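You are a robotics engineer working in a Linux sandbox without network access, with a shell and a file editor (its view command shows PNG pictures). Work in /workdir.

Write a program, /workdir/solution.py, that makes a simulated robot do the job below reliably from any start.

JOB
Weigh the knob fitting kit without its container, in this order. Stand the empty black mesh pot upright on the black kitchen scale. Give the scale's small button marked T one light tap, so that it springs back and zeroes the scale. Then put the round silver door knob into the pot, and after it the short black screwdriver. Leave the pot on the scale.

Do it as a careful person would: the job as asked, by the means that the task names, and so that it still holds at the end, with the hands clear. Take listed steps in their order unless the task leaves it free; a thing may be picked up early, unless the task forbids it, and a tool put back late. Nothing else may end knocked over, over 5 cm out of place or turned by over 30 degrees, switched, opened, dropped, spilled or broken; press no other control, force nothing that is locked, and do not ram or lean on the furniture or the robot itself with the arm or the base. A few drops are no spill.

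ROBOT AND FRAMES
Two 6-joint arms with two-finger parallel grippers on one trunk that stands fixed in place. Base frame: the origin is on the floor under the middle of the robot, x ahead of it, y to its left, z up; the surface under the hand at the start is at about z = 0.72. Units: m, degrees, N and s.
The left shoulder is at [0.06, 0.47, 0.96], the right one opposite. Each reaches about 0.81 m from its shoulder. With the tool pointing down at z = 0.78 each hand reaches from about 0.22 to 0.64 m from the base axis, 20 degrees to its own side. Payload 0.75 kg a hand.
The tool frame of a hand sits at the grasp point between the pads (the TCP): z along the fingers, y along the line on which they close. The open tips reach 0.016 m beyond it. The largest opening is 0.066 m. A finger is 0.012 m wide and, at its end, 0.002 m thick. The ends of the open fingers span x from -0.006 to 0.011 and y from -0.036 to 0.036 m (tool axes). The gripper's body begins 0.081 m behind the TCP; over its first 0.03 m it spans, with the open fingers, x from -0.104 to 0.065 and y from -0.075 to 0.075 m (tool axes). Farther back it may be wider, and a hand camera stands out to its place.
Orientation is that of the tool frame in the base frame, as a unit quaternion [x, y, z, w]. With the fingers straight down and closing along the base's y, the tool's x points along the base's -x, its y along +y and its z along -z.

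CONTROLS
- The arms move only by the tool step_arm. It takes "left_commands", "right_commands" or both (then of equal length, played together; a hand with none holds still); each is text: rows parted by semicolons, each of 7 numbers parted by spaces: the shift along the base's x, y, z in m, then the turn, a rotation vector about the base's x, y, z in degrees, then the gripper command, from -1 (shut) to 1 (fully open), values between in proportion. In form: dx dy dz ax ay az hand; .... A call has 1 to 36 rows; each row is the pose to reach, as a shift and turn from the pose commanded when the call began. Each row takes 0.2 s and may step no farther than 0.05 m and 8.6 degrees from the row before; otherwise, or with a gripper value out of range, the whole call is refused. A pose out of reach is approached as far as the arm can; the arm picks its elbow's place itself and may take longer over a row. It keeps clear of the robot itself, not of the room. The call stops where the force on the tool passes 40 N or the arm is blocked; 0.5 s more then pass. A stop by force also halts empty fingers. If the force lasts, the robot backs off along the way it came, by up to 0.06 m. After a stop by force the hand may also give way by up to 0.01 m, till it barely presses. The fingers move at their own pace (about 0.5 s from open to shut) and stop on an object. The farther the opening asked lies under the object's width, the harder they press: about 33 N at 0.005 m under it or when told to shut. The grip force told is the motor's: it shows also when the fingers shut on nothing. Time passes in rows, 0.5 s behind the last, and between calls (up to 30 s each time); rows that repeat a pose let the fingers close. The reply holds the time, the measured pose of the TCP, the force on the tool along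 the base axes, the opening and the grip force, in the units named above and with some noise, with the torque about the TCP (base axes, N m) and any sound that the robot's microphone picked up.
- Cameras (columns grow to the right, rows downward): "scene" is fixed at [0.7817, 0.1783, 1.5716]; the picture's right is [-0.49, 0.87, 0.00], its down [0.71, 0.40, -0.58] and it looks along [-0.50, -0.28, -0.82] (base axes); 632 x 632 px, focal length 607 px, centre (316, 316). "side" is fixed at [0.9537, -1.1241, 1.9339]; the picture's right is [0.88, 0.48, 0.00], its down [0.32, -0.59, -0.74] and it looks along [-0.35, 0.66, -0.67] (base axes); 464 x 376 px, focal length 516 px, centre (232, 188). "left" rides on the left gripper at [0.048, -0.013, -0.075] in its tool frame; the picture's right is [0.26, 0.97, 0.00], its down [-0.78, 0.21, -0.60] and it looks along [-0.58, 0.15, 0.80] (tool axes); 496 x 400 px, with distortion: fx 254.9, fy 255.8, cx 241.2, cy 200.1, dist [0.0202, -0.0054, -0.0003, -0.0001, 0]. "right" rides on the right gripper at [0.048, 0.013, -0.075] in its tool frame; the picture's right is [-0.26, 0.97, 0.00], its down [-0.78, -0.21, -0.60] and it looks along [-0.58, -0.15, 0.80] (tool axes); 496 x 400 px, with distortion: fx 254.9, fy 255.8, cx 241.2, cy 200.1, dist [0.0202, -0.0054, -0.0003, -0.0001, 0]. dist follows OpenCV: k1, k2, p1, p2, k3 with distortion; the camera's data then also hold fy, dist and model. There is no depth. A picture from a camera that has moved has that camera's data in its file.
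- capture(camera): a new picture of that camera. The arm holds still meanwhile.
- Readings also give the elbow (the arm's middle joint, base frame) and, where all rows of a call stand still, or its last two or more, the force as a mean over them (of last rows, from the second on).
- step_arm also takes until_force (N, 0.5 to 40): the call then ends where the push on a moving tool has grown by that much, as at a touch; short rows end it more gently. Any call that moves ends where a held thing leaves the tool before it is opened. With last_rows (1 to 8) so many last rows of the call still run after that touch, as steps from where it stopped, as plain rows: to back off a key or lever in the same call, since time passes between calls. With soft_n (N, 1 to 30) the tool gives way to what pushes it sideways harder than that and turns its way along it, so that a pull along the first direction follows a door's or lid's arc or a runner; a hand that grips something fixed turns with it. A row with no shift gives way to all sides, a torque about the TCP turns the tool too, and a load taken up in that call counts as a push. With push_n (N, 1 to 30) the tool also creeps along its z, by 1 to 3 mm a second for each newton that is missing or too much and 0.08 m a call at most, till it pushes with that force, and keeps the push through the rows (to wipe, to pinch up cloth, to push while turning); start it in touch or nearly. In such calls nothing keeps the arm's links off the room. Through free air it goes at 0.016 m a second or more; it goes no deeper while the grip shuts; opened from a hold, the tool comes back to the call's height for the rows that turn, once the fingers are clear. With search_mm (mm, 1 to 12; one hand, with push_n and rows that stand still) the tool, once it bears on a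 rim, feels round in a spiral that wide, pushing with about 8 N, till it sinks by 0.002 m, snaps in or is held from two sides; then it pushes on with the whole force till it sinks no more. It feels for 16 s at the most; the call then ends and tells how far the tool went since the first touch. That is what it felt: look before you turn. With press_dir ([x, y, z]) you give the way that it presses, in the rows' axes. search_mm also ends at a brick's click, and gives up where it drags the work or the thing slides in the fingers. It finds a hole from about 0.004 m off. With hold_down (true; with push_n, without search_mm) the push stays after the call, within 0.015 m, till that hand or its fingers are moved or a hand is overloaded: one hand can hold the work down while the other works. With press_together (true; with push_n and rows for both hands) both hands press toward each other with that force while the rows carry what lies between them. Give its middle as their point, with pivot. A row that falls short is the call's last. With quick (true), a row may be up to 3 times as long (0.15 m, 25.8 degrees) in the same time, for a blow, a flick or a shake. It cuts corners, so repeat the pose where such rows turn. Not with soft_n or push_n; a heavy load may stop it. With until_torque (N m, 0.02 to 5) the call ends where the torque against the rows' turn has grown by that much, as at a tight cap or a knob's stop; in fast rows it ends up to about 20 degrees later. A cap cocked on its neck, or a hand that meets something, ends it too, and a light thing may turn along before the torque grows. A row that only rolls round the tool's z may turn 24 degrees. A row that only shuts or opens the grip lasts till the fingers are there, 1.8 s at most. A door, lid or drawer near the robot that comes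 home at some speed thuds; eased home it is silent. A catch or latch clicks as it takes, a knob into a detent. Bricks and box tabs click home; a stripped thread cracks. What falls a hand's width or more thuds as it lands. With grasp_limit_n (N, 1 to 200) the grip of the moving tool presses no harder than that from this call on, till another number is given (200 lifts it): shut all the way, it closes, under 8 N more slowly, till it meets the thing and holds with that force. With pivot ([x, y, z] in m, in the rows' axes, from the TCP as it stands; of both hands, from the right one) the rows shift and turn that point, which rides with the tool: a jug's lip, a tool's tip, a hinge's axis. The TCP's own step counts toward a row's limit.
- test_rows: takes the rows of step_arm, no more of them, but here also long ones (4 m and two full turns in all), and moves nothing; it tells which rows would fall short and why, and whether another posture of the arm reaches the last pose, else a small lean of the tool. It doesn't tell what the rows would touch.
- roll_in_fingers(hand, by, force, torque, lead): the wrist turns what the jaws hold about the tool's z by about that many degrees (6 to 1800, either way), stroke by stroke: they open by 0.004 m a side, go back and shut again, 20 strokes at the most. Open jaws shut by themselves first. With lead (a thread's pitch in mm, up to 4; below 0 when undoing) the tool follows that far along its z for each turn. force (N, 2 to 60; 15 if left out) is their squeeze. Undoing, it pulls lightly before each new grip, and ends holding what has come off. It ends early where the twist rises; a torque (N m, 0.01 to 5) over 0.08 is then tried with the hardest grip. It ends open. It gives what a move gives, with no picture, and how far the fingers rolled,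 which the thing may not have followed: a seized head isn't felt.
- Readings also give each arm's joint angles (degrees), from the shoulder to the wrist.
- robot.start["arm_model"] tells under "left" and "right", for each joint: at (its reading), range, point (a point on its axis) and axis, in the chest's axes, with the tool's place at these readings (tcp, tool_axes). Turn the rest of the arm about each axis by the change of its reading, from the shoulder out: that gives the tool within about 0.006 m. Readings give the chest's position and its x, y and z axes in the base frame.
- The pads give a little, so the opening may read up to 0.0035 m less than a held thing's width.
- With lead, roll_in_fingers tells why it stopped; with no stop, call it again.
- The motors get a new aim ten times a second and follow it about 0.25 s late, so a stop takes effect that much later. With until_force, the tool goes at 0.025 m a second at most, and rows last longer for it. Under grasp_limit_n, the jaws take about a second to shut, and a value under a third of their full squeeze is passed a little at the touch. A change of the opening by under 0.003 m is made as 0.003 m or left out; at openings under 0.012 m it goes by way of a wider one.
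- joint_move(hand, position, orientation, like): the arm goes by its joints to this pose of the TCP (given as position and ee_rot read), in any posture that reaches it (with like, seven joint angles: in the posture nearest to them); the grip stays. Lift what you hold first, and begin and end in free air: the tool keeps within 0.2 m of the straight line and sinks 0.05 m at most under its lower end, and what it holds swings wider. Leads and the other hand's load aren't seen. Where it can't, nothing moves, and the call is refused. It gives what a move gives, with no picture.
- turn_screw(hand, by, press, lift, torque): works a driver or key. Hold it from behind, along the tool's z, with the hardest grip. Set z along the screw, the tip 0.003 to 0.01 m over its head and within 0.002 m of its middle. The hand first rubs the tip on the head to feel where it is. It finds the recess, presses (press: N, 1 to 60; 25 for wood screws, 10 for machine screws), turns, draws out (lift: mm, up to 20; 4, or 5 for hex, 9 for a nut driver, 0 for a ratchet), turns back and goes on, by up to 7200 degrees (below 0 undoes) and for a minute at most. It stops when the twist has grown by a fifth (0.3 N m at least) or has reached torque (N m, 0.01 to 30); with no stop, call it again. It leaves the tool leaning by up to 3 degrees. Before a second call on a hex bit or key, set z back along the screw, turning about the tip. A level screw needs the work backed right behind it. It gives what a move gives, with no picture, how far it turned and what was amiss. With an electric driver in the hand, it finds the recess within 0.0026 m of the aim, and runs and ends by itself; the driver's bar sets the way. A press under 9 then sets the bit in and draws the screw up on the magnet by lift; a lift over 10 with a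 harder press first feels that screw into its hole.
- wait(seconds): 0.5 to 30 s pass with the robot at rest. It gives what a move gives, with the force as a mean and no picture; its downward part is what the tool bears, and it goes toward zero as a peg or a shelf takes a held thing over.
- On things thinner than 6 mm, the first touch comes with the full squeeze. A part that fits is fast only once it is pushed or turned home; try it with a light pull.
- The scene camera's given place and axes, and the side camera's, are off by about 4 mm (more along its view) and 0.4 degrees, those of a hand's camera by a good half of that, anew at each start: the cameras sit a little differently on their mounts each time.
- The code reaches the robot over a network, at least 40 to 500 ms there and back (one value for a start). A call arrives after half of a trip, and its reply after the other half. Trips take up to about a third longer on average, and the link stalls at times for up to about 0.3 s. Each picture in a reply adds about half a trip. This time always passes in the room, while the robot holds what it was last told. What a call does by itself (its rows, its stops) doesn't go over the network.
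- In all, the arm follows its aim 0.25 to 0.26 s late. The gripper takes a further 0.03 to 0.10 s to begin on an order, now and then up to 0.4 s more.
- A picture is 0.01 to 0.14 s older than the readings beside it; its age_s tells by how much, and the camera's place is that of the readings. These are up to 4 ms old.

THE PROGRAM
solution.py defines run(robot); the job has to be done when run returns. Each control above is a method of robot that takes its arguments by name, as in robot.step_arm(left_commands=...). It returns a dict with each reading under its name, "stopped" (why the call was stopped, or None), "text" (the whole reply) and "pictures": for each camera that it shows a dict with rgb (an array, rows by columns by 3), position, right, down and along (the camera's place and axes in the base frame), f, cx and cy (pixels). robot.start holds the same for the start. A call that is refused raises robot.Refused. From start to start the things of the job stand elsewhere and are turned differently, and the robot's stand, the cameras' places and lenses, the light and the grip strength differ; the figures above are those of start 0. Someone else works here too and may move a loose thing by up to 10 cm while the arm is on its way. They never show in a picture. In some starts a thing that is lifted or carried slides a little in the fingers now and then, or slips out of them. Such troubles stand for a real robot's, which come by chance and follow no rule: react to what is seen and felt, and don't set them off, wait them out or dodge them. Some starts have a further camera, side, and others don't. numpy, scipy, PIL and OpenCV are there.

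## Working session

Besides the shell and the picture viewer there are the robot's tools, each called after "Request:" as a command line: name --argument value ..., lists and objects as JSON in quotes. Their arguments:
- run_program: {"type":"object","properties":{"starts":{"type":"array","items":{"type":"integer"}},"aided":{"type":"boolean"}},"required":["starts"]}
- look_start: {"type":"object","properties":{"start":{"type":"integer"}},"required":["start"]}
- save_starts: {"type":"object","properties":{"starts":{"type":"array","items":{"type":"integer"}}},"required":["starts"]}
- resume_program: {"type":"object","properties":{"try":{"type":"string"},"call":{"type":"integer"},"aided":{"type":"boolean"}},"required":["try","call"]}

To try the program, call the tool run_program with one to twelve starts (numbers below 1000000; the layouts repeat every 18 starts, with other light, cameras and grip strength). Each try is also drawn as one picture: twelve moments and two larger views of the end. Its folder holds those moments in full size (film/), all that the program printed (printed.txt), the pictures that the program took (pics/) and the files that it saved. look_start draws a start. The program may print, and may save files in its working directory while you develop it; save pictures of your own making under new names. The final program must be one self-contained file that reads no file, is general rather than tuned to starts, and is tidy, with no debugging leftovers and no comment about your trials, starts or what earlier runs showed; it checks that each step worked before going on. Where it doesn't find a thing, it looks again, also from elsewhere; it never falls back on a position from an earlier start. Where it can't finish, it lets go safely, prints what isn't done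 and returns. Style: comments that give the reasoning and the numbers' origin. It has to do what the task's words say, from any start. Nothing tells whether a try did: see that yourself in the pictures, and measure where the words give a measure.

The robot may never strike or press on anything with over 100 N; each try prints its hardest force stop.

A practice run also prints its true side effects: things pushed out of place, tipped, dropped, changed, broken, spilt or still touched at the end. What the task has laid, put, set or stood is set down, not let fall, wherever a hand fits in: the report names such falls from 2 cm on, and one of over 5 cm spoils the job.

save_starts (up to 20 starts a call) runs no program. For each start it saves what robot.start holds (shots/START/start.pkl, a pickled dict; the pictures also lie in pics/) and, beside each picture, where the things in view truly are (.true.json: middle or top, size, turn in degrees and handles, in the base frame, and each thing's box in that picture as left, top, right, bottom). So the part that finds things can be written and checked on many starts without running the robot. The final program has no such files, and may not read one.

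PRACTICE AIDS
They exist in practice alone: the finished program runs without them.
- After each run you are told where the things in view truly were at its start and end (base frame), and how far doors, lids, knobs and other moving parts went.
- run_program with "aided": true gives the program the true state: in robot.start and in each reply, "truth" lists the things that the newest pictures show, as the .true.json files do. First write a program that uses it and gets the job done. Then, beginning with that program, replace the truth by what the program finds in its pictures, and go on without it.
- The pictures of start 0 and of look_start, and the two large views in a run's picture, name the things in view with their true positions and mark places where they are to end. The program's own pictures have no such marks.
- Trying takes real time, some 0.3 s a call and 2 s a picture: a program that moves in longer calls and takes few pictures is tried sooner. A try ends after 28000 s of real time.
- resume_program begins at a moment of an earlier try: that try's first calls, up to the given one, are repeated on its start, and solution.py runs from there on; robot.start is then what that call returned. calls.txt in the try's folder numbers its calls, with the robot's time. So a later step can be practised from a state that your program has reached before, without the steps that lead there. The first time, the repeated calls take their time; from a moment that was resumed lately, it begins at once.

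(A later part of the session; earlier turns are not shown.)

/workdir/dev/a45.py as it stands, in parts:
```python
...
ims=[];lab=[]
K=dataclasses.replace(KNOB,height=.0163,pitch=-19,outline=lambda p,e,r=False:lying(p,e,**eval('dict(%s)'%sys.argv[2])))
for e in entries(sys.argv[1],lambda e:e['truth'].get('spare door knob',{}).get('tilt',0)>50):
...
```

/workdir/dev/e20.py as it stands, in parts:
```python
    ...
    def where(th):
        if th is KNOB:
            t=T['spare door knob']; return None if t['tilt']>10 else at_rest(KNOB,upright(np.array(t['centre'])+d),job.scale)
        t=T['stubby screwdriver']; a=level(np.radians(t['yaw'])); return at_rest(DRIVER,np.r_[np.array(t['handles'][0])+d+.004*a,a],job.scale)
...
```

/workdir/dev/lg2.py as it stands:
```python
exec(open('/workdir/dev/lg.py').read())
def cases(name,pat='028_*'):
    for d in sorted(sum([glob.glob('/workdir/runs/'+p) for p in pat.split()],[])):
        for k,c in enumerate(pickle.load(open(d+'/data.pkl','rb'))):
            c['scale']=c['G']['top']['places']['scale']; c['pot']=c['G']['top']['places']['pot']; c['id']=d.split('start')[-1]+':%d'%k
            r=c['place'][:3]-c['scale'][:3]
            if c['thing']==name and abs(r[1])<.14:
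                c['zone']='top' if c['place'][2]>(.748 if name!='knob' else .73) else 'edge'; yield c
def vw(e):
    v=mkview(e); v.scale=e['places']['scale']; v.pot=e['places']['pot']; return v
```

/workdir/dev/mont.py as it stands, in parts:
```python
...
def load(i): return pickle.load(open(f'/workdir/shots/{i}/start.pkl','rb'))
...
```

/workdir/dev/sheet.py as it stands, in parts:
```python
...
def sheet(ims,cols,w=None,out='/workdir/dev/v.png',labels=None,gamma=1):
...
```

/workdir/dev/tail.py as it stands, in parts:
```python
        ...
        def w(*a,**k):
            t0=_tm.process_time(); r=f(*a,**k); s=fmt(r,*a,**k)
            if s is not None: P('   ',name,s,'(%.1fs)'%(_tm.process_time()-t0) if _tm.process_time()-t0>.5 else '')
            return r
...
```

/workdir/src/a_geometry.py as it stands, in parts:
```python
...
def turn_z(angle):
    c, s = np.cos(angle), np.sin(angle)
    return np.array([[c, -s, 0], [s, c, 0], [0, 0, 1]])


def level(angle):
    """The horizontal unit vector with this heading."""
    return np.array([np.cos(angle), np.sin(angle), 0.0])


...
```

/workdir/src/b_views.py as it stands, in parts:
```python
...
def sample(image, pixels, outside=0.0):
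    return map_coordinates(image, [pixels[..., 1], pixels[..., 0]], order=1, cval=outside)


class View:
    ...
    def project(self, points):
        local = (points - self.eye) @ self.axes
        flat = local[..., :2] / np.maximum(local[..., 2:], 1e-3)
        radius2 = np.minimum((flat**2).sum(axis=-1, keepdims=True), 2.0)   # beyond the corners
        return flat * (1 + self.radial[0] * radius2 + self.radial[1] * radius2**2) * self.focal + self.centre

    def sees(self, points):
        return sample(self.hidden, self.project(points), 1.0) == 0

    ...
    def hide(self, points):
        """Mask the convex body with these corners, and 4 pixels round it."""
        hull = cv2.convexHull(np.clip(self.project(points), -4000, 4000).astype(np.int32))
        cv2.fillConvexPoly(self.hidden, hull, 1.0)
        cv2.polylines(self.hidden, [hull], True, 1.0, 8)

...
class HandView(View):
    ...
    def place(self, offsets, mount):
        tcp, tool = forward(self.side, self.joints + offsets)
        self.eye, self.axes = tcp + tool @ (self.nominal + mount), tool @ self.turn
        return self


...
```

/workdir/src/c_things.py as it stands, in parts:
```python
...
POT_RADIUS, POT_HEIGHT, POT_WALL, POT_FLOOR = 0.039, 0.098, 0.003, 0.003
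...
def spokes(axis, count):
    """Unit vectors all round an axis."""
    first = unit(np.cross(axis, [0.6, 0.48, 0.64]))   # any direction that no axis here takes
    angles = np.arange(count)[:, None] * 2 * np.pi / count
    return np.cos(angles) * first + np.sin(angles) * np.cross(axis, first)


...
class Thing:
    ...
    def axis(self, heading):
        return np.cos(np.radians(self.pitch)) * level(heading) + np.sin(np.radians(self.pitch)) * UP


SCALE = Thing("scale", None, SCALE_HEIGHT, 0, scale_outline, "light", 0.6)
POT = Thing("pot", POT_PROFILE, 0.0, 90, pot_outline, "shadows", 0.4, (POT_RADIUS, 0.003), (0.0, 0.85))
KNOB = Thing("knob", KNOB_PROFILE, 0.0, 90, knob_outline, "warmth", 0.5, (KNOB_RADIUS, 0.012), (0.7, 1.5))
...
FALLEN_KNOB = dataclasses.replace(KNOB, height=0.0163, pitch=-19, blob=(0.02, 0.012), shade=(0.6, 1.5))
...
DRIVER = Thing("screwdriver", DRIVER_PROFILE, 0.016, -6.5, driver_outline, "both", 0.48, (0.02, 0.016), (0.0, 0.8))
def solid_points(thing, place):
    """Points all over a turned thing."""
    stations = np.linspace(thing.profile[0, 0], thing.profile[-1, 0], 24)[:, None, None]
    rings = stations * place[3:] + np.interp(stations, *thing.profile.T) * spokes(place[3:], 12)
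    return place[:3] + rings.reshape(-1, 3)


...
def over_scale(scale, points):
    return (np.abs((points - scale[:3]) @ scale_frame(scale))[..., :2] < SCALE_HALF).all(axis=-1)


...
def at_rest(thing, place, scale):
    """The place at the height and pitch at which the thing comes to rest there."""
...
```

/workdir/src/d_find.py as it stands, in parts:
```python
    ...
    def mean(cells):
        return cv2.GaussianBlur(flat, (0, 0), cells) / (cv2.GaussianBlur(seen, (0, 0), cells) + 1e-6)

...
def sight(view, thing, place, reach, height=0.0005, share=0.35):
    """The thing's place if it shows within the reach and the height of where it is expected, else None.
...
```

View /workdir/dev/v.png

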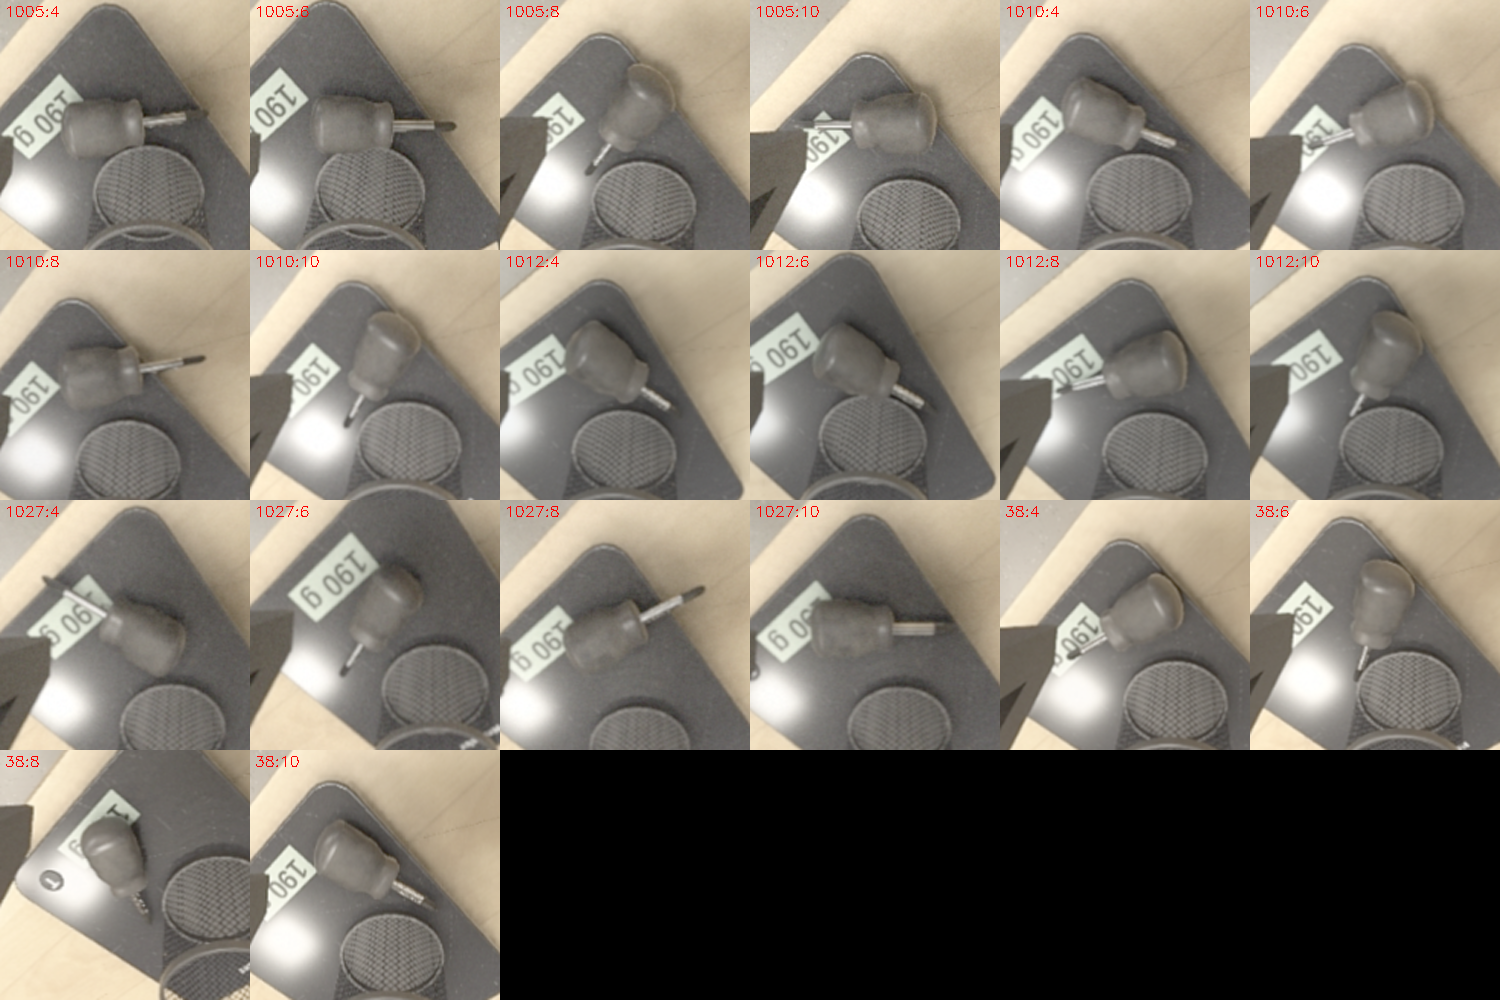

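```bash
cd /workdir && cat dev/a51.py | head -50; cat > dev/a56.py <<'E'
exec(open('/workdir/dev/lg2.py').read())
C=[c for c in cases('screwdriver') if not c['id'].startswith('1000')]; refs={}
for run in glob.glob('runs/028_*'): refs[run.split('start')[-1]]=[c for c in pickle.load(open(run+'/data.pkl','rb')) if c['thing']=='screwdriver'][0]
def flat(v,P): 
    img=np.log(cv2.GaussianBlur(v.rgb.astype(np.float32),(0,0),.8)+10); px=v.project(P)
    return np.dstack([sample(img[...,k],px) for k in range(3)]),v.sees(P)
ims=[];lab=[]
for c in C[::4][:9]:
    ref=refs[c['id'].split(':')[0]]; sc=c['scale']; p=c['place']
    x,y=np.mgrid[-.08:.08:.001,-.08:.08:.001]; P=np.dstack([p[0]-x,p[1]-y,0*x+.738])
    for cam in('scene','side','left','right'):
        if cam not in c['G']: ims.append(np.zeros((160,160,3),np.uint8)); lab.append(''); continue
        v=vw(c['G'][cam]); r=vw(ref['G'][cam])
        a,s1=flat(v,P); b,s2=flat(r,P); d=(a-b-np.median(a-b,axis=(0,1)))*(s1&s2)[...,None]
        ims.append(np.clip(128+150*d.mean(2,keepdims=True)+500*(d-d.mean(2,keepdims=True)),0,255).astype(np.uint8)); lab.append(c['id']+cam)
sheet(ims,8,190,labels=lab)
E
OMP_NUM_THREADS=1 python3 dev/a56.py && echo ok
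```

```text
import pickle,numpy as np
R=pickle.load(open('/tmp/a50.pkl','rb'))
F=[lambda h,s,q:(h+s)/2*q,lambda h,s,q:(h+s)/2*q**3,lambda h,s,q:(2*h+s)/3*q**2,lambda h,s,q:np.sqrt(np.maximum(h*s,0))*q**2]
for id,z,o in R:
    t=(o[:,3]<.007)&(o[:,4]>.96); f=(o[:,3]>.015)|(o[:,4]<.85); s=''
    for fn in F:
        v=fn(*o[:,:3].T); s+=' %.2f/%.2f'%(v[t].max() if t.any() else 0,v[f].max() if f.any() else 0)
    print(id,z,s,o[t][v[t].argmax(),:3].round(2) if t.any() else '',o[f][v[f].argmax()].round(2))
ok
```

View /workdir/dev/v.png

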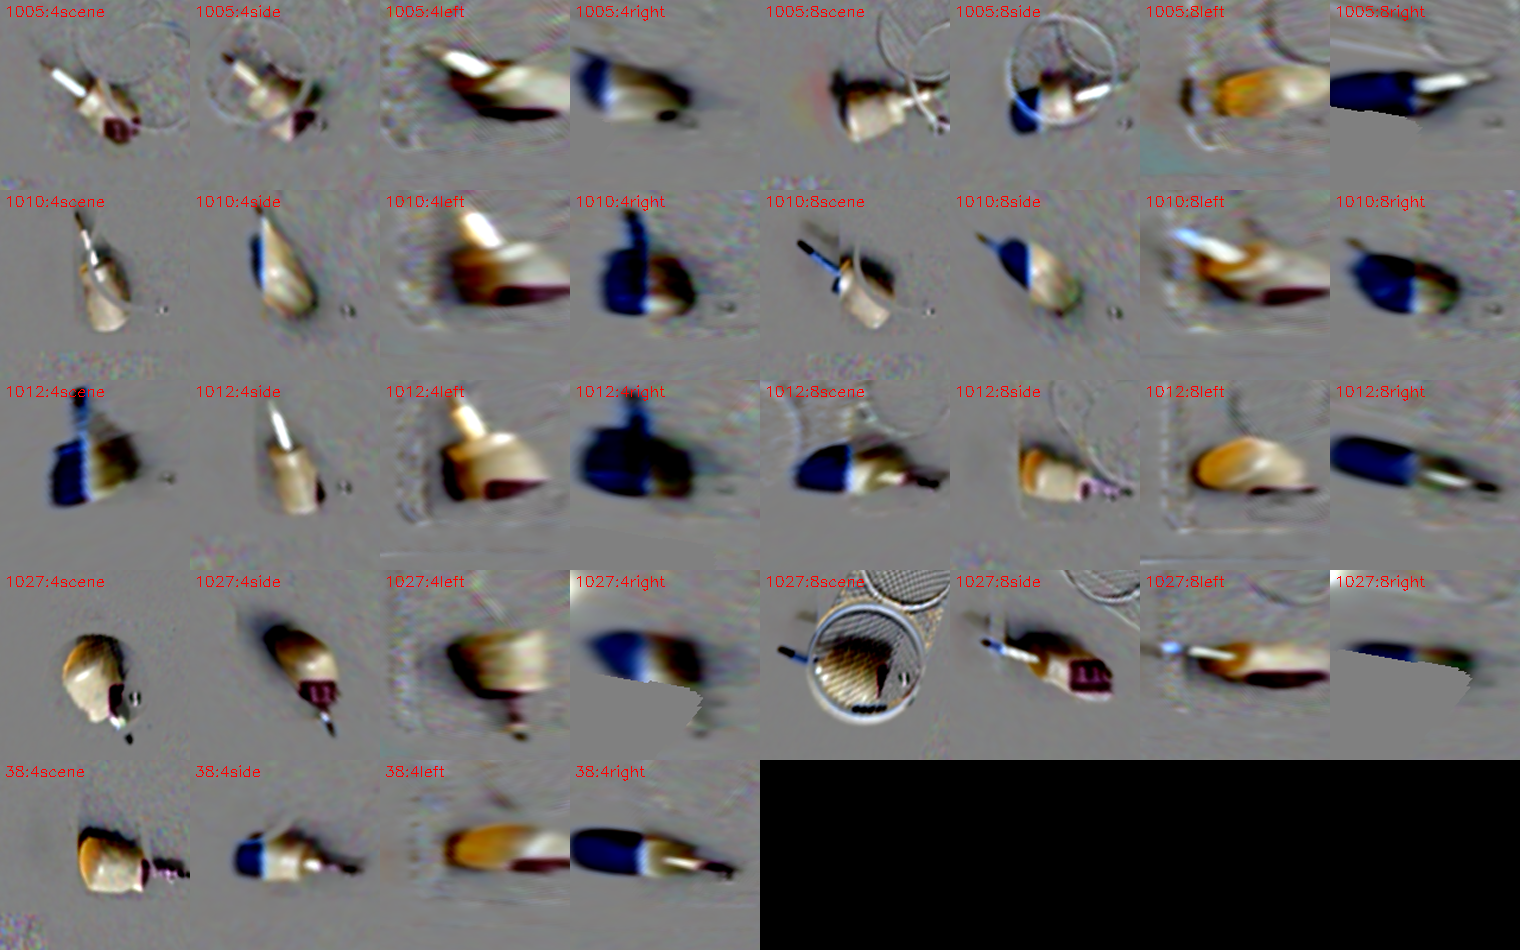

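```bash
cd /workdir && cat > dev/a57.py <<'E'
exec(open('/workdir/dev/lg2.py').read())
from multiprocessing import Pool
TH=sys.argv[1]; CAMS=sys.argv[2].split(','); MODE=sys.argv[3]
CELL=.0015; NN=200
def change(v,r,sc):
    x,y=np.mgrid[-NN:NN,-NN:NN]*CELL; P=sc[:3]+np.dstack([x,y,0*x])
    a,b=(np.dstack([sample(np.log(cv2.GaussianBlur(w.rgb[...,k].astype(np.float32),(0,0),.8)+10),w.project(P)) for k in range(3)]) for w in(v,r))
    seen=v.sees(P)&r.sees(P); d=a-b; d-=np.median(d[seen],axis=0); m=d.mean(2); col=np.linalg.norm(d-m[...,None],axis=2)
    e=np.clip(np.hypot(np.maximum(m,-.4*m),3*col)/.25-.2,0,1)
    return np.where(seen,e,np.nan)
def body(thing,place):
    st=np.arange(thing.profile[0,0]+.002,thing.profile[-1,0],.004); r=np.interp(st,*thing.profile.T)
    return place[:3]+(st[:,None,None]*place[3:]+np.maximum(r-.002,0)[:,None,None]*spokes(place[3:],8)).reshape(-1,3)
def best(V,thing,place,reach,step,sc):
    span=np.arange(-reach,reach+step/2,step); sh=np.stack(np.meshgrid(span,span,[0.]),-1).reshape(-1,3); P=body(thing,place)+sh[:,None]; E=[]
    for eye,e in V:
        ray=P-eye; q=np.clip(np.rint((eye+ray*(sc[2]-eye[2])/ray[...,2:]-sc[:3])/CELL).astype(int)+NN,0,2*NN-1)
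        E.append(e[q[...,0],q[...,1]])
    E=np.array(E)
    tot={'mean':lambda:np.nan_to_num(E,nan=.5).mean(0),'min':lambda:np.nan_to_num(np.fmin.reduce(E,0)),'sq':lambda:np.nan_to_num(E,nan=.5).mean(0)**2}[MODE]().mean(1)
    return tot.max(),place+[*sh[tot.argmax()],0,0,0]
def find(V,thing,sc):
    G=[best(V,thing,at_rest(thing,np.r_[sc[:2]+[x,y],.73,thing.axis(h)],sc),.016,.004,sc) for x in np.arange(-.126,.13,.036) for y in np.arange(-.036,.15,.036) for h in (np.radians(np.arange(0,360,20)) if thing.pitch<90 else [0])]
    G.sort(key=lambda g:-g[0]); out=[]
    for s,p in G[:4]:
        for reach,step,turn in((.008,.002,8),(.004,.001,3),(.002,.001,2)):
            s,p=max((best(V,thing,at_rest(thing,np.r_[p[:3],turn_z(t)@p[3:]],sc),reach,step,sc) for t in np.radians(turn*np.arange(-2,3))),key=lambda g:g[0])
        out.append((s,at_rest(thing,p,sc)))
    return max(out,key=lambda g:g[0])
def one(a):
    c,ref=a; V=[]; sc=c['scale']; p=c['place']; t=time.time(); th=DRIVER if TH!='knob' else KNOB; names=''
    for cam in CAMS:
        if cam in c['G']:
            v=vw(c['G'][cam]); r=vw(ref['G'][cam]); seen=sight(r,SCALE,sc,.02)
            if seen is None: continue
            for w in(v,r): w.eye=w.eye+sc[:3]-seen[:3]
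            r.hide(solid_points(th,ref['place'])); V.append((v.eye,change(v,r,sc))); names+=cam[:2]
    sco,q=find(V,th,sc); d=(q-p)[:3]*1e3; h=np.arctan2(p[4],p[3])
    return c['id'],c['zone'],names,sco,d@level(h),d@level(h+np.pi/2),d[2],np.degrees(np.angle(complex(*q[3:5])/complex(*p[3:5]))) if th is DRIVER else 0,time.time()-t
C=list(cases(TH)); refs={}
for run in glob.glob('runs/028_*'): refs[run.split('start')[-1]]=[c for c in pickle.load(open(run+'/data.pkl','rb')) if c['thing']==TH][0]
R=Pool(2).map(one,[(c,refs[c['id'].split(':')[0]]) for c in C if not c['id'].startswith('1000')])
if len(sys.argv)>4:
    for r in R: print('%8s %4s %8s %.2f al%4.0f ac%4.0f z%3.0f a%4.0f %.0fs'%r)
A=np.abs([r[3:8] for r in R]); print(CAMS,MODE,'n',len(A),'good',((A[:,1]<7)&(A[:,2]<5)&(A[:,4]<13)).sum(),'median',np.median(A,0),'p90',np.percentile(A,90,axis=0))
E
export OMP_NUM_THREADS=1; python3 dev/a57.py screwdriver scene,side,left,right mean v; python3 dev/a57.py screwdriver scene,side,left,right min;  python3 dev/a57.py screwdriver scene,left,right mean; python3 dev/a57.py screwdriver scene,left,right min; python3 dev/a57.py screwdriver scene mean
```

```text
  1005:4  top scsileri 0.82 al  -1 ac  -0 z  0 a   1 3s
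  1005:5 edge scsileri 0.94 al  -3 ac   1 z -0 a  -2 3s
  1005:6  top scsileri 0.85 al  -2 ac  -1 z  0 a   0 3s
  1005:7  top scsileri 0.83 al  -7 ac  -5 z-12 a   4 3s
  1005:8  top scsileri 0.86 al -10 ac   2 z  0 a  -3 3s
  1005:9 edge scsileri 0.93 al  -8 ac  -1 z -0 a   3 3s
 1005:10  top scsileri 0.82 al  -8 ac  -0 z  0 a  -4 3s
 1005:11 edge scsileri 0.90 al   2 ac   2 z  0 a  -1 3s
  1010:4  top scsileri 0.85 al   0 ac  -0 z  0 a   0 3s
  1010:5 edge scsileri 0.96 al  -1 ac  -3 z  0 a   1 3s
  1010:6  top scsileri 0.83 al   2 ac  -1 z  0 a   3 3s
  1010:7 edge scsileri 0.96 al  -1 ac   0 z  0 a   2 3s
  1010:8  top scsileri 0.86 al  -0 ac   0 z  0 a   2 3s
  1010:9 edge scsileri 0.96 al  -2 ac   0 z  0 a   3 3s
 1010:10  top scsileri 0.80 al   0 ac  -0 z  0 a   2 3s
 1010:11 edge scsileri 0.95 al  -0 ac  -2 z  0 a   4 3s
  1012:4  top scsileri 0.91 al   0 ac  -1 z  0 a  -6 3s
  1012:5 edge scsileri 0.93 al  -7 ac  -1 z  0 a  -6 3s
  1012:6  top scsileri 0.87 al   1 ac   1 z  0 a  -6 3s
  1012:7 edge scsileri 0.92 al  -5 ac   0 z  0 a  -8 3s
  1012:8  top scsileri 0.85 al   0 ac  -0 z  0 a   0 3s
  1012:9 edge scsileri 0.92 al  -6 ac   1 z -0 a  -1 4s
 1012:10  top scsileri 0.90 al   0 ac   1 z  0 a  -3 4s
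 1012:11 edge scsileri 0.94 al  -2 ac  -2 z  0 a   2 4s
  1027:4  top scsileri 0.81 al  -1 ac  -0 z  0 a   1 4s
  1027:5 edge scsileri 0.92 al  -4 ac  -1 z  0 a   1 3s
  1027:6  top scsileri 0.84 al  -2 ac   0 z  0 a  -2 3s
  1027:7  top scsileri 0.74 al  -1 ac   1 z  0 a  -6 3s
  1027:8  top scsileri 0.87 al   0 ac  -1 z  0 a  -4 4s
  1027:9 edge scsileri 0.92 al  -2 ac  -0 z  0 a  -7 4s
 1027:10  top scsileri 0.87 al   0 ac  -1 z  0 a  -7 4s
 1027:11 edge scsileri 0.89 al  -9 ac  -1 z -0 a  -8 4s
    38:4  top scsileri 0.89 al  -1 ac  -0 z  0 a   3 3s
    38:5 edge scsileri 0.82 al  22 ac  -1 z 12 a 172 3s
    38:6  top scsileri 0.80 al   3 ac  -0 z  0 a  -3 4s
    38:7 edge scsileri 0.90 al   0 ac   0 z  0 a   1 3s
    38:8  top scsileri 0.85 al   0 ac  -1 z  0 a  -0 3s
    38:9 edge scsileri 0.93 al  -3 ac   1 z  1 a  -3 3s
   38:10  top scsileri 0.91 al   0 ac   0 z  0 a   1 4s
   38:11 edge scsileri 0.98 al   0 ac  -1 z  1 a  -4 3s
['scene', 'side', 'left', 'right'] mean n 40 good 34 median [0.89 1.5  0.73 0.   3.  ] p90 [0.95 7.64 1.61 0.36 7.  ]
['scene', 'side', 'left', 'right'] min n 40 good 33 median [0.73 0.88 0.95 0.   2.5 ] p90 [ 0.87 11.26  2.56  0.38  7.1 ]
['scene', 'left', 'right'] mean n 40 good 32 median [0.88 1.98 1.12 0.   3.  ] p90 [ 0.95 10.15  2.43  0.39  8.1 ]
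['scene', 'left', 'right'] min n 40 good 31 median [0.77 2.19 1.38 0.   3.5 ] p90 [ 0.91 14.32  3.28  1.73 10.1 ]
['scene'] mean n 40 good 18 median [0.95 4.09 2.72 0.   5.5 ] p90 [  1.    18.49  10.21   9.08 163.7 ]
```

```bash
cd /workdir && cat > dev/a58.py <<'E'
exec(open('/workdir/dev/lg2.py').read())
from multiprocessing import Pool
TH=sys.argv[1]; CAMS=sys.argv[2].split(','); O=dict(wood=1,pot=0,inset=.002,neg=0,dark=.4,null=0,v=0,nan=.5); O.update(eval('dict(%s)'%sys.argv[3]))
CELL=.0015; NN=200
def change(v,r,sc):
    x,y=np.mgrid[-NN:NN,-NN:NN]*CELL; P=sc[:3]+np.dstack([x,y,0*x])
    (a,wa),(b,wb)=((sample(w.images['shadows'],w.project(P)),sample(w.images['warmth'],w.project(P))) for w in(v,r))
    seen=v.sees(P)&r.sees(P); m=a-b; m-=np.median(m[seen]); col=wa-wb; col-=np.median(col[seen])
    e=np.clip(np.hypot(np.maximum(m,-O['dark']*m),1.5*col)/2.5-.2,0,1)
    if O['wood']:
        wood=np.median(wa[seen&(x>-.1)&(x<.1)&(y>.09)&(y<.2)]); black=np.median(wa[seen&over_scale(sc,P)])
        e*=np.clip((wood-wa)/(wood-black)*4-.6,0,1)
    return np.where(seen,e,O['nan'])
def body(thing,place):
    st=np.linspace(thing.profile[0,0]+O['inset'],thing.profile[-1,0]-O['inset'],24); r=np.interp(st,*thing.profile.T)
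    return place[:3]+(st[:,None,None]*place[3:]+np.maximum(r-O['inset'],0)[:,None,None]*spokes(place[3:],8)).reshape(-1,3)
def best(V,thing,place,reach,step,sc,pot):
    span=np.arange(-reach,reach+step/2,step); sh=np.stack(np.meshgrid(span,span,[0.]),-1).reshape(-1,3); P=(body(thing,place) if O['inset'] else solid_points(thing,place))+sh[:,None]; E=[]
    for eye,e in V:
        ray=P-eye; q=np.clip(np.rint((eye+ray*(sc[2]-eye[2])/ray[...,2:]-sc[:3])/CELL).astype(int)+NN,0,2*NN-1)
        E.append(e[q[...,0],q[...,1]])
    tot=(np.mean(E,0)*(np.linalg.norm((P-pot[:3])[...,:2],axis=-1)>POT_RADIUS-.003)).mean(1)
    return tot.max(),place+[*sh[tot.argmax()],0,0,0]
def find(V,thing,sc,pot):
    G=[best(V,thing,at_rest(thing,np.r_[sc[:2]+[x,y],.73,thing.axis(h)],sc),.015,.006,sc,pot) for x in np.arange(-.126,.13,.036) for y in np.arange(-.108,.15,.036) for h in (np.radians(np.arange(0,360,20)) if thing.pitch<90 else [0])]
    G.sort(key=lambda g:-g[0]); out=[]
    for s,p in G[:4]:
        for reach,step,turn in((.008,.002,8),(.004,.001,3),(.002,.001,2)):
            s,p=max((best(V,thing,at_rest(thing,np.r_[p[:3],turn_z(t)@p[3:]],sc),reach,step,sc,pot) for t in np.radians(turn*np.arange(-2,3))),key=lambda g:g[0])
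        out.append((s,at_rest(thing,p,sc)))
    return max(out,key=lambda g:g[0])
def one(a):
    c,ref=a; V=[]; sc=c['scale']; p=c['place']; t=time.time(); th=DRIVER if TH!='knob' else KNOB; names=''
    for cam in CAMS:
        if cam in c['G']:
            v=vw(c['G'][cam]); r=vw(ref['G'][cam]); seen=sight(r,SCALE,sc,.02)
            if seen is None: continue
            for w in(v,r): w.eye=w.eye+sc[:3]-seen[:3]
            if not O['wood']: r.hide(solid_points(th,ref['place']))
            if O['pot']: r.hide(solid_points(POT,c['pot']))
            V.append((v.eye,change(v,r,sc))); names+=cam[:2]
    sco,q=find(V,th,sc,c['pot']); d=(q-p)[:3]*1e3; h=np.arctan2(p[4],p[3])
    if th is KNOB: names+=' %.2f'%find(V,FALLEN_KNOB,sc,c['pot'])[0]
    return c['id'],c.get('zone'),names,sco,d@level(h),d@level(h+np.pi/2),d[2],np.degrees(np.angle(complex(*q[3:5])/complex(*p[3:5]))) if th is DRIVER else 0,time.time()-t
C=list(cases(TH)); refs={}; ALL={}
for run in glob.glob('runs/028_*'):
    k=run.split('start')[-1]; ALL[k]=pickle.load(open(run+'/data.pkl','rb')); refs[k]=[c for c in ALL[k] if c['thing']==TH][0]
J=[(c,refs[c['id'].split(':')[0]]) for c in C if not c['id'].startswith('1000')]
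if O['null']:
    J=[]
    for k,D in ALL.items():
        c=D[0]; c.update(id=k,scale=c['G']['top']['places']['scale'],pot=c['G']['top']['places']['pot']); r=[c for c in D if c['thing']=='screwdriver'][0]; r.update({x:c[x] for x in('id','scale','pot')}); J+=[(c,r),(r,c)]
R=Pool(2).map(one,J)
if O['v']:
    for r in R: print('%8s %4s %8s %.2f al%4.0f ac%4.0f z%3.0f a%4.0f %.0fs'%r)
A=np.abs([r[3:8] for r in R]); print(len(CAMS),sys.argv[3],'n',len(A),'good',((A[:,1]<6)&(A[:,2]<4)&(A[:,4]<10)).sum(),'bad',((A[:,1]>12)|(A[:,2]>6)|(A[:,4]>15)).sum(),'score',np.percentile(A[:,0],[0,10,50,100]),'p90',np.percentile(A[:,1:],90,axis=0))
E
export OMP_NUM_THREADS=1; for o in wood=1 inset=0 "inset=0,pot=1" "inset=0,dark=1" ; do python3 dev/a58.py screwdriver scene,left,right $o; done; python3 dev/a58.py screwdriver scene,left,right inset=0,null=1
```

```text
3 wood=1 n 40 good 19 bad 7 score [0.63 0.69 0.78 0.92] p90 [12.11  5.3   0.48  7.1 ]
3 inset=0 n 40 good 12 bad 18 score [0.57 0.63 0.72 0.84] p90 [16.27  7.38  1.73 61.8 ]
3 inset=0,pot=1 n 40 good 4 bad 29 score [0.58 0.61 0.67 0.76] p90 [ 40.64  20.37  15.05 169.1 ]
3 inset=0,dark=1 n 40 good 13 bad 14 score [0.58 0.67 0.75 0.92] p90 [14.09  6.84  1.73  7.4 ]multiprocessing.pool.RemoteTraceback: 
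"""
Traceback (most recent call last):
  File "/workdir/dev/a58.py", line 44, in one
    return c['id'],c.get('zone'),names,sco,d@level(h),d@level(h+np.pi/2),d[2],np.degrees(np.angle(complex(*q[3:5])/complex(*p[3:5]))) if th is DRIVER else 0,time.time()-t
                                                                                                  ~~~~~~~~~~~~~~~~^~~~~~~~~~~~~~~~~
ZeroDivisionError: complex division by zero
"""

The above exception was the direct cause of the following exception:

Traceback (most recent call last):
  File "/workdir/dev/a58.py", line 53, in <module>
    R=Pool(2).map(one,J)
ZeroDivisionError: complex division by zero
```

```bash
cd /workdir && sed -i 's/ if th is DRIVER else 0,time/ if th is DRIVER and not O["null"] else 0,time/' dev/a58.py; export OMP_NUM_THREADS=1; for o in wood=0 wood=0,inset=0 wood=0,inset=.001 "wood=0,inset=.001,dark=.25" "wood=0,inset=.001,dark=.6" "wood=0,inset=.001,pot=1"; do python3 dev/a58.py screwdriver scene,left,right $o; done; python3 dev/a58.py screwdriver scene,left,right wood=0,inset=.001,null=1,v=1
```

```text
3 wood=0 n 40 good 30 bad 5 score [0.67 0.78 0.87 0.97] p90 [12.15  2.74  0.61  7.1 ]
3 wood=0,inset=0 n 40 good 20 bad 9 score [0.62 0.72 0.82 0.92] p90 [13.68  4.78  0.49  9.4 ]
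3 wood=0,inset=.001 n 40 good 27 bad 5 score [0.65 0.75 0.84 0.95] p90 [13.09  2.66  0.61  7.1 ]
3 wood=0,inset=.001,dark=.25 n 40 good 21 bad 8 score [0.58 0.7  0.82 0.92] p90 [13.09  3.51  1.53 10.9 ]
3 wood=0,inset=.001,dark=.6 n 40 good 30 bad 3 score [0.72 0.79 0.87 0.97] p90 [10.52  3.1   0.61  6.1 ]
3 wood=0,inset=.001,pot=1 n 40 good 17 bad 15 score [0.63 0.68 0.77 0.94] p90 [ 13.34  13.57   0.49 118.6 ]
    1010 None   scleri 0.47 al  -9 ac -52 z 17 a   0 2s
    1010 None   scleri 0.43 al 141 ac -79 z  0 a   0 2s
    1000 None   scleri 0.63 al  48 ac-108 z 17 a   0 2s
    1000 None   scleri 0.51 al -93 ac  31 z 14 a   0 2s
      38 None   scleri 0.45 al  -7 ac -50 z 17 a   0 2s
      38 None   scleri 0.42 al 134 ac -78 z  0 a   0 2s
    1012 None   scleri 0.49 al   3 ac -55 z 17 a   0 2s
    1012 None   scleri 0.44 al  97 ac 113 z  0 a   0 2s
    1005 None   scleri 0.27 al -88 ac-131 z 17 a   0 2s
    1005 None   scleri 0.27 al  89 ac 216 z  0 a   0 2s
    1027 None   scleri 0.47 al 123 ac-101 z 17 a   0 2s
    1027 None   scleri 0.33 al-155 ac 105 z  0 a   0 2s
3 wood=0,inset=.001,null=1,v=1 n 12 good 0 bad 12 score [0.27 0.28 0.45 0.63] p90 [140.2  129.15  16.55   0.  ]
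```

```bash
cd /workdir && python3 - <<'E'
s=open('dev/a58.py').read()
a=s.index('def body'); b=s.index('def find')
s=s[:a]+'''def body(thing,place,grow):
    st=np.linspace(thing.profile[0,0],thing.profile[-1,0],24); r=np.interp(st,*thing.profile.T); st=np.linspace(st[0]-grow,st[-1]+grow,24)
    return place[:3]+(st[:,None,None]*place[3:]+np.maximum(r+grow,0)[:,None,None]*spokes(place[3:],8)).reshape(-1,3)
def best(V,thing,place,reach,step,sc,pot):
    span=np.arange(-reach,reach+step/2,step); sh=np.stack(np.meshgrid(span,span,[0.]),-1).reshape(-1,3); P=np.array([body(thing,place,g) for g in(-O['inset'],O['out'])])[:,None]+sh[:,None]; E=[]
    for eye,e in V:
        ray=P-eye; q=np.clip(np.rint((eye+ray*(sc[2]-eye[2])/ray[...,2:]-sc[:3])/CELL).astype(int)+NN,0,2*NN-1)
        E.append(e[q[...,0],q[...,1]])
    E=np.array(E)*(np.linalg.norm((P-pot[:3])[...,:2],axis=-1)>POT_RADIUS-.003)
    tot=E[:,0].mean(0).mean(1)-O['neg']*(E[:,1].min(0) if O['mn'] else E[:,1].mean(0)).mean(1)
    return tot.max(),place+[*sh[tot.argmax()],0,0,0]
'''+s[b:]
s=s.replace("O=dict(wood=1,","O=dict(out=.004,mn=1,wood=0,").replace('dark=.4','dark=.6')
open('dev/a58.py','w').write(s)
E
export OMP_NUM_THREADS=1; for o in neg=.3 neg=.6 neg=.5,mn=0 neg=.5,out=.007 "neg=.5,dark=1"; do python3 dev/a58.py screwdriver scene,left,right $o; done; python3 dev/a58.py screwdriver scene,left,right neg=.5,null=1
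```

```text
3 neg=.3 n 40 good 30 bad 2 score [0.69 0.74 0.79 0.87] p90 [8.79 3.46 1.1  8.  ]
3 neg=.6 n 40 good 29 bad 2 score [0.6  0.64 0.68 0.77] p90 [8.78 3.65 1.1  8.1 ]
3 neg=.5,mn=0 n 40 good 32 bad 3 score [0.5  0.53 0.58 0.66] p90 [8.55 3.45 1.1  8.  ]
3 neg=.5,out=.007 n 40 good 32 bad 3 score [0.68 0.71 0.78 0.88] p90 [5.02 3.32 1.1  8.2 ]
3 neg=.5,dark=1 n 40 good 31 bad 5 score [0.65 0.69 0.72 0.8 ] p90 [5.62 4.9  0.33 9.  ]
3 neg=.5,null=1 n 12 good 0 bad 12 score [0.27 0.28 0.34 0.55] p90 [153.59 129.64  16.55   0.  ]
```

```bash
cd /workdir && export OMP_NUM_THREADS=1; python3 dev/a58.py screwdriver scene,left,right neg=.5,out=.007,v=1 | awk '{ if ($0 ~ /good/) print; else {gsub("al|ac| a|z"," "); if ($5>5||$5<-5||$6>3||$6<-3||$8>9||$8<-9) print}}'; python3 dev/a58.py screwdriver scene,side,left,right neg=.5,out=.007; python3 dev/a58.py knob scene,left,right neg=.5,out=.007,v=1; python3 dev/a58.py screwdriver scene,left,right neg=.5,out=.007,null=1,v=1
```

```text
  1005:4  top   scleri 0.76 l  -0 c   0    0   -0 5s
  1005:5 edge   scleri 0.71 l -17 c   2   -5    5 5s
  1005:6  top   scleri 0.80 l  -0 c   0    0   -1 5s
  1005:7  top   scleri 0.72 l  -8 c -20  -16   22 5s
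  1005:8  top   scleri 0.77 l  -3 c   1    0   -5 5s
  1005:9 edge   scleri 0.80 l  -7 c  -2   -0    3 5s
 1005:10  top   scleri 0.73 l  -3 c  -0    0   -1 5s
 1005:11 edge   scleri 0.76 l   1 c   6    0   -5 5s
  1010:4  top   scleri 0.79 l   1 c  -2    0    2 5s
  1010:5 edge   scleri 0.85 l   0 c  -1    0    0 5s
  1010:6  top   scleri 0.77 l   0 c   3    0    5 5s
  1010:7 edge   scleri 0.88 l  -1 c   0    0    2 5s
  1010:8  top   scleri 0.82 l   2 c   1    0    2 5s
  1010:9 edge   scleri 0.87 l  -1 c   1    0    3 5s
 1010:10  top   scleri 0.71 l   0 c  -0    0   -3 5s
 1010:11 edge   scleri 0.87 l  -1 c   2    0    0 5s
  1012:4  top   scleri 0.85 l   0 c   3    0  -11 5s
  1012:5 edge   scleri 0.81 l  -4 c  -2    0   -6 5s
  1012:6  top   scleri 0.77 l   2 c   5    0  -10 5s
  1012:7 edge   scleri 0.84 l   1 c  -5    0   -5 5s
  1012:8  top   scleri 0.80 l  -6 c   0    0   10 5s
  1012:9 edge   scleri 0.79 l  -3 c   1   -0    2 5s
 1012:10  top   scleri 0.81 l   1 c   1    0   -3 4s
 1012:11 edge   scleri 0.82 l   1 c  -3    0    2 5s
  1027:4  top   scleri 0.69 l   1 c   2    0   -1 5s
  1027:5 edge   scleri 0.83 l  -2 c  -1    0   -0 5s
  1027:6  top   scleri 0.75 l  -2 c  -3    0    1 5s
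  1027:7  top   scleri 0.69 l   0 c   1    0   -6 5s
  1027:8  top   scleri 0.76 l  -2 c  -1    0   -5 5s
  1027:9 edge   scleri 0.82 l  -3 c  -0    0   -6 5s
 1027:10  top   scleri 0.77 l  -0 c  -2    0   -4 5s
 1027:11 edge   scleri 0.74 l  -0 c  -2    0   -8 5s
    38:4  top   scleri 0.78 l  -4 c   3    0    7 5s
    38:5 edge   scleri 0.74 l  -5 c   1   -4   -8 5s
    38:6  top   scleri 0.68 l   0 c  -0    0   -4 5s
    38:7 edge   scleri 0.79 l  -2 c  -0    0    1 5s
    38:8  top   scleri 0.70 l  -1 c   0    0   -2 5s
    38:9 edge   scleri 0.78 l  -1 c  -1   -1    2 5s
   38:10  top   scleri 0.82 l  -0 c   2    0   -1 5s
   38:11 edge   scleri 0.84 l   1 c  -2    1   -3 5s
3 neg=.5,out=.007,v=1 n 40 good 32 bad 3 score [0.68 0.71 0.78 0.88] p90 [5.02 3.32 1.1  8.2 ]
4 neg=.5,out=.007 n 40 good 36 bad 1 score [0.7  0.74 0.81 0.9 ] p90 [3.25 3.   0.38 5.1 ]
  1005:1  top scleri 0.81 0.92 al   0 ac  -1 z  0 a   0 6s
  1005:2 edge scleri 0.78 0.83 al  -1 ac  -1 z  0 a   0 5s
  1010:1  top scleri 0.85 0.91 al  -2 ac  -2 z  0 a   0 5s
  1010:2 edge scleri 0.77 0.79 al  -2 ac  -2 z  0 a   0 5s
  1012:1  top scleri 0.82 0.81 al   0 ac   2 z  0 a   0 5s
  1012:2 edge scleri 0.81 0.80 al   1 ac  -0 z  0 a   0 5s
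  1027:1  top scleri 0.80 0.83 al  -1 ac   2 z  0 a   0 5s
  1027:2 edge scleri 0.73 0.73 al   0 ac   1 z  0 a   0 5s
    38:1  top scleri 0.82 0.92 al  -1 ac  -1 z  0 a   0 5s
    38:2 edge scleri 0.73 0.79 al   0 ac  -1 z  0 a   0 5s
3 neg=.5,out=.007,v=1 n 10 good 10 bad 0 score [0.73 0.79 0.82 0.92] p90 [2. 2. 0. 0.]
    1010 None   scleri 0.43 al  -6 ac -42 z 17 a   0 5s
    1010 None   scleri 0.35 al 140 ac -80 z  0 a   0 5s
    1000 None   scleri 0.58 al  50 ac -88 z 17 a   0 5s
    1000 None   scleri 0.54 al -68 ac  52 z  0 a   0 5s
      38 None   scleri 0.44 al  -6 ac -26 z 17 a   0 5s
      38 None   scleri 0.34 al 141 ac -75 z  0 a   0 5s
    1012 None   scleri 0.46 al  10 ac -50 z 17 a   0 5s
    1012 None   scleri 0.34 al 101 ac 112 z  0 a   0 5s
    1005 None   scleri 0.27 al -94 ac-131 z 17 a   0 5s
    1005 None   scleri 0.27 al  89 ac 215 z  0 a   0 5s
    1027 None   scleri 0.33 al -63 ac-114 z 17 a   0 5s
    1027 None   scleri 0.33 al-155 ac 104 z  0 a   0 5s
3 neg=.5,out=.007,null=1,v=1 n 12 good 0 bad 12 score [0.27 0.28 0.34 0.58] p90 [141.11 129.3   16.55   0.  ]
```

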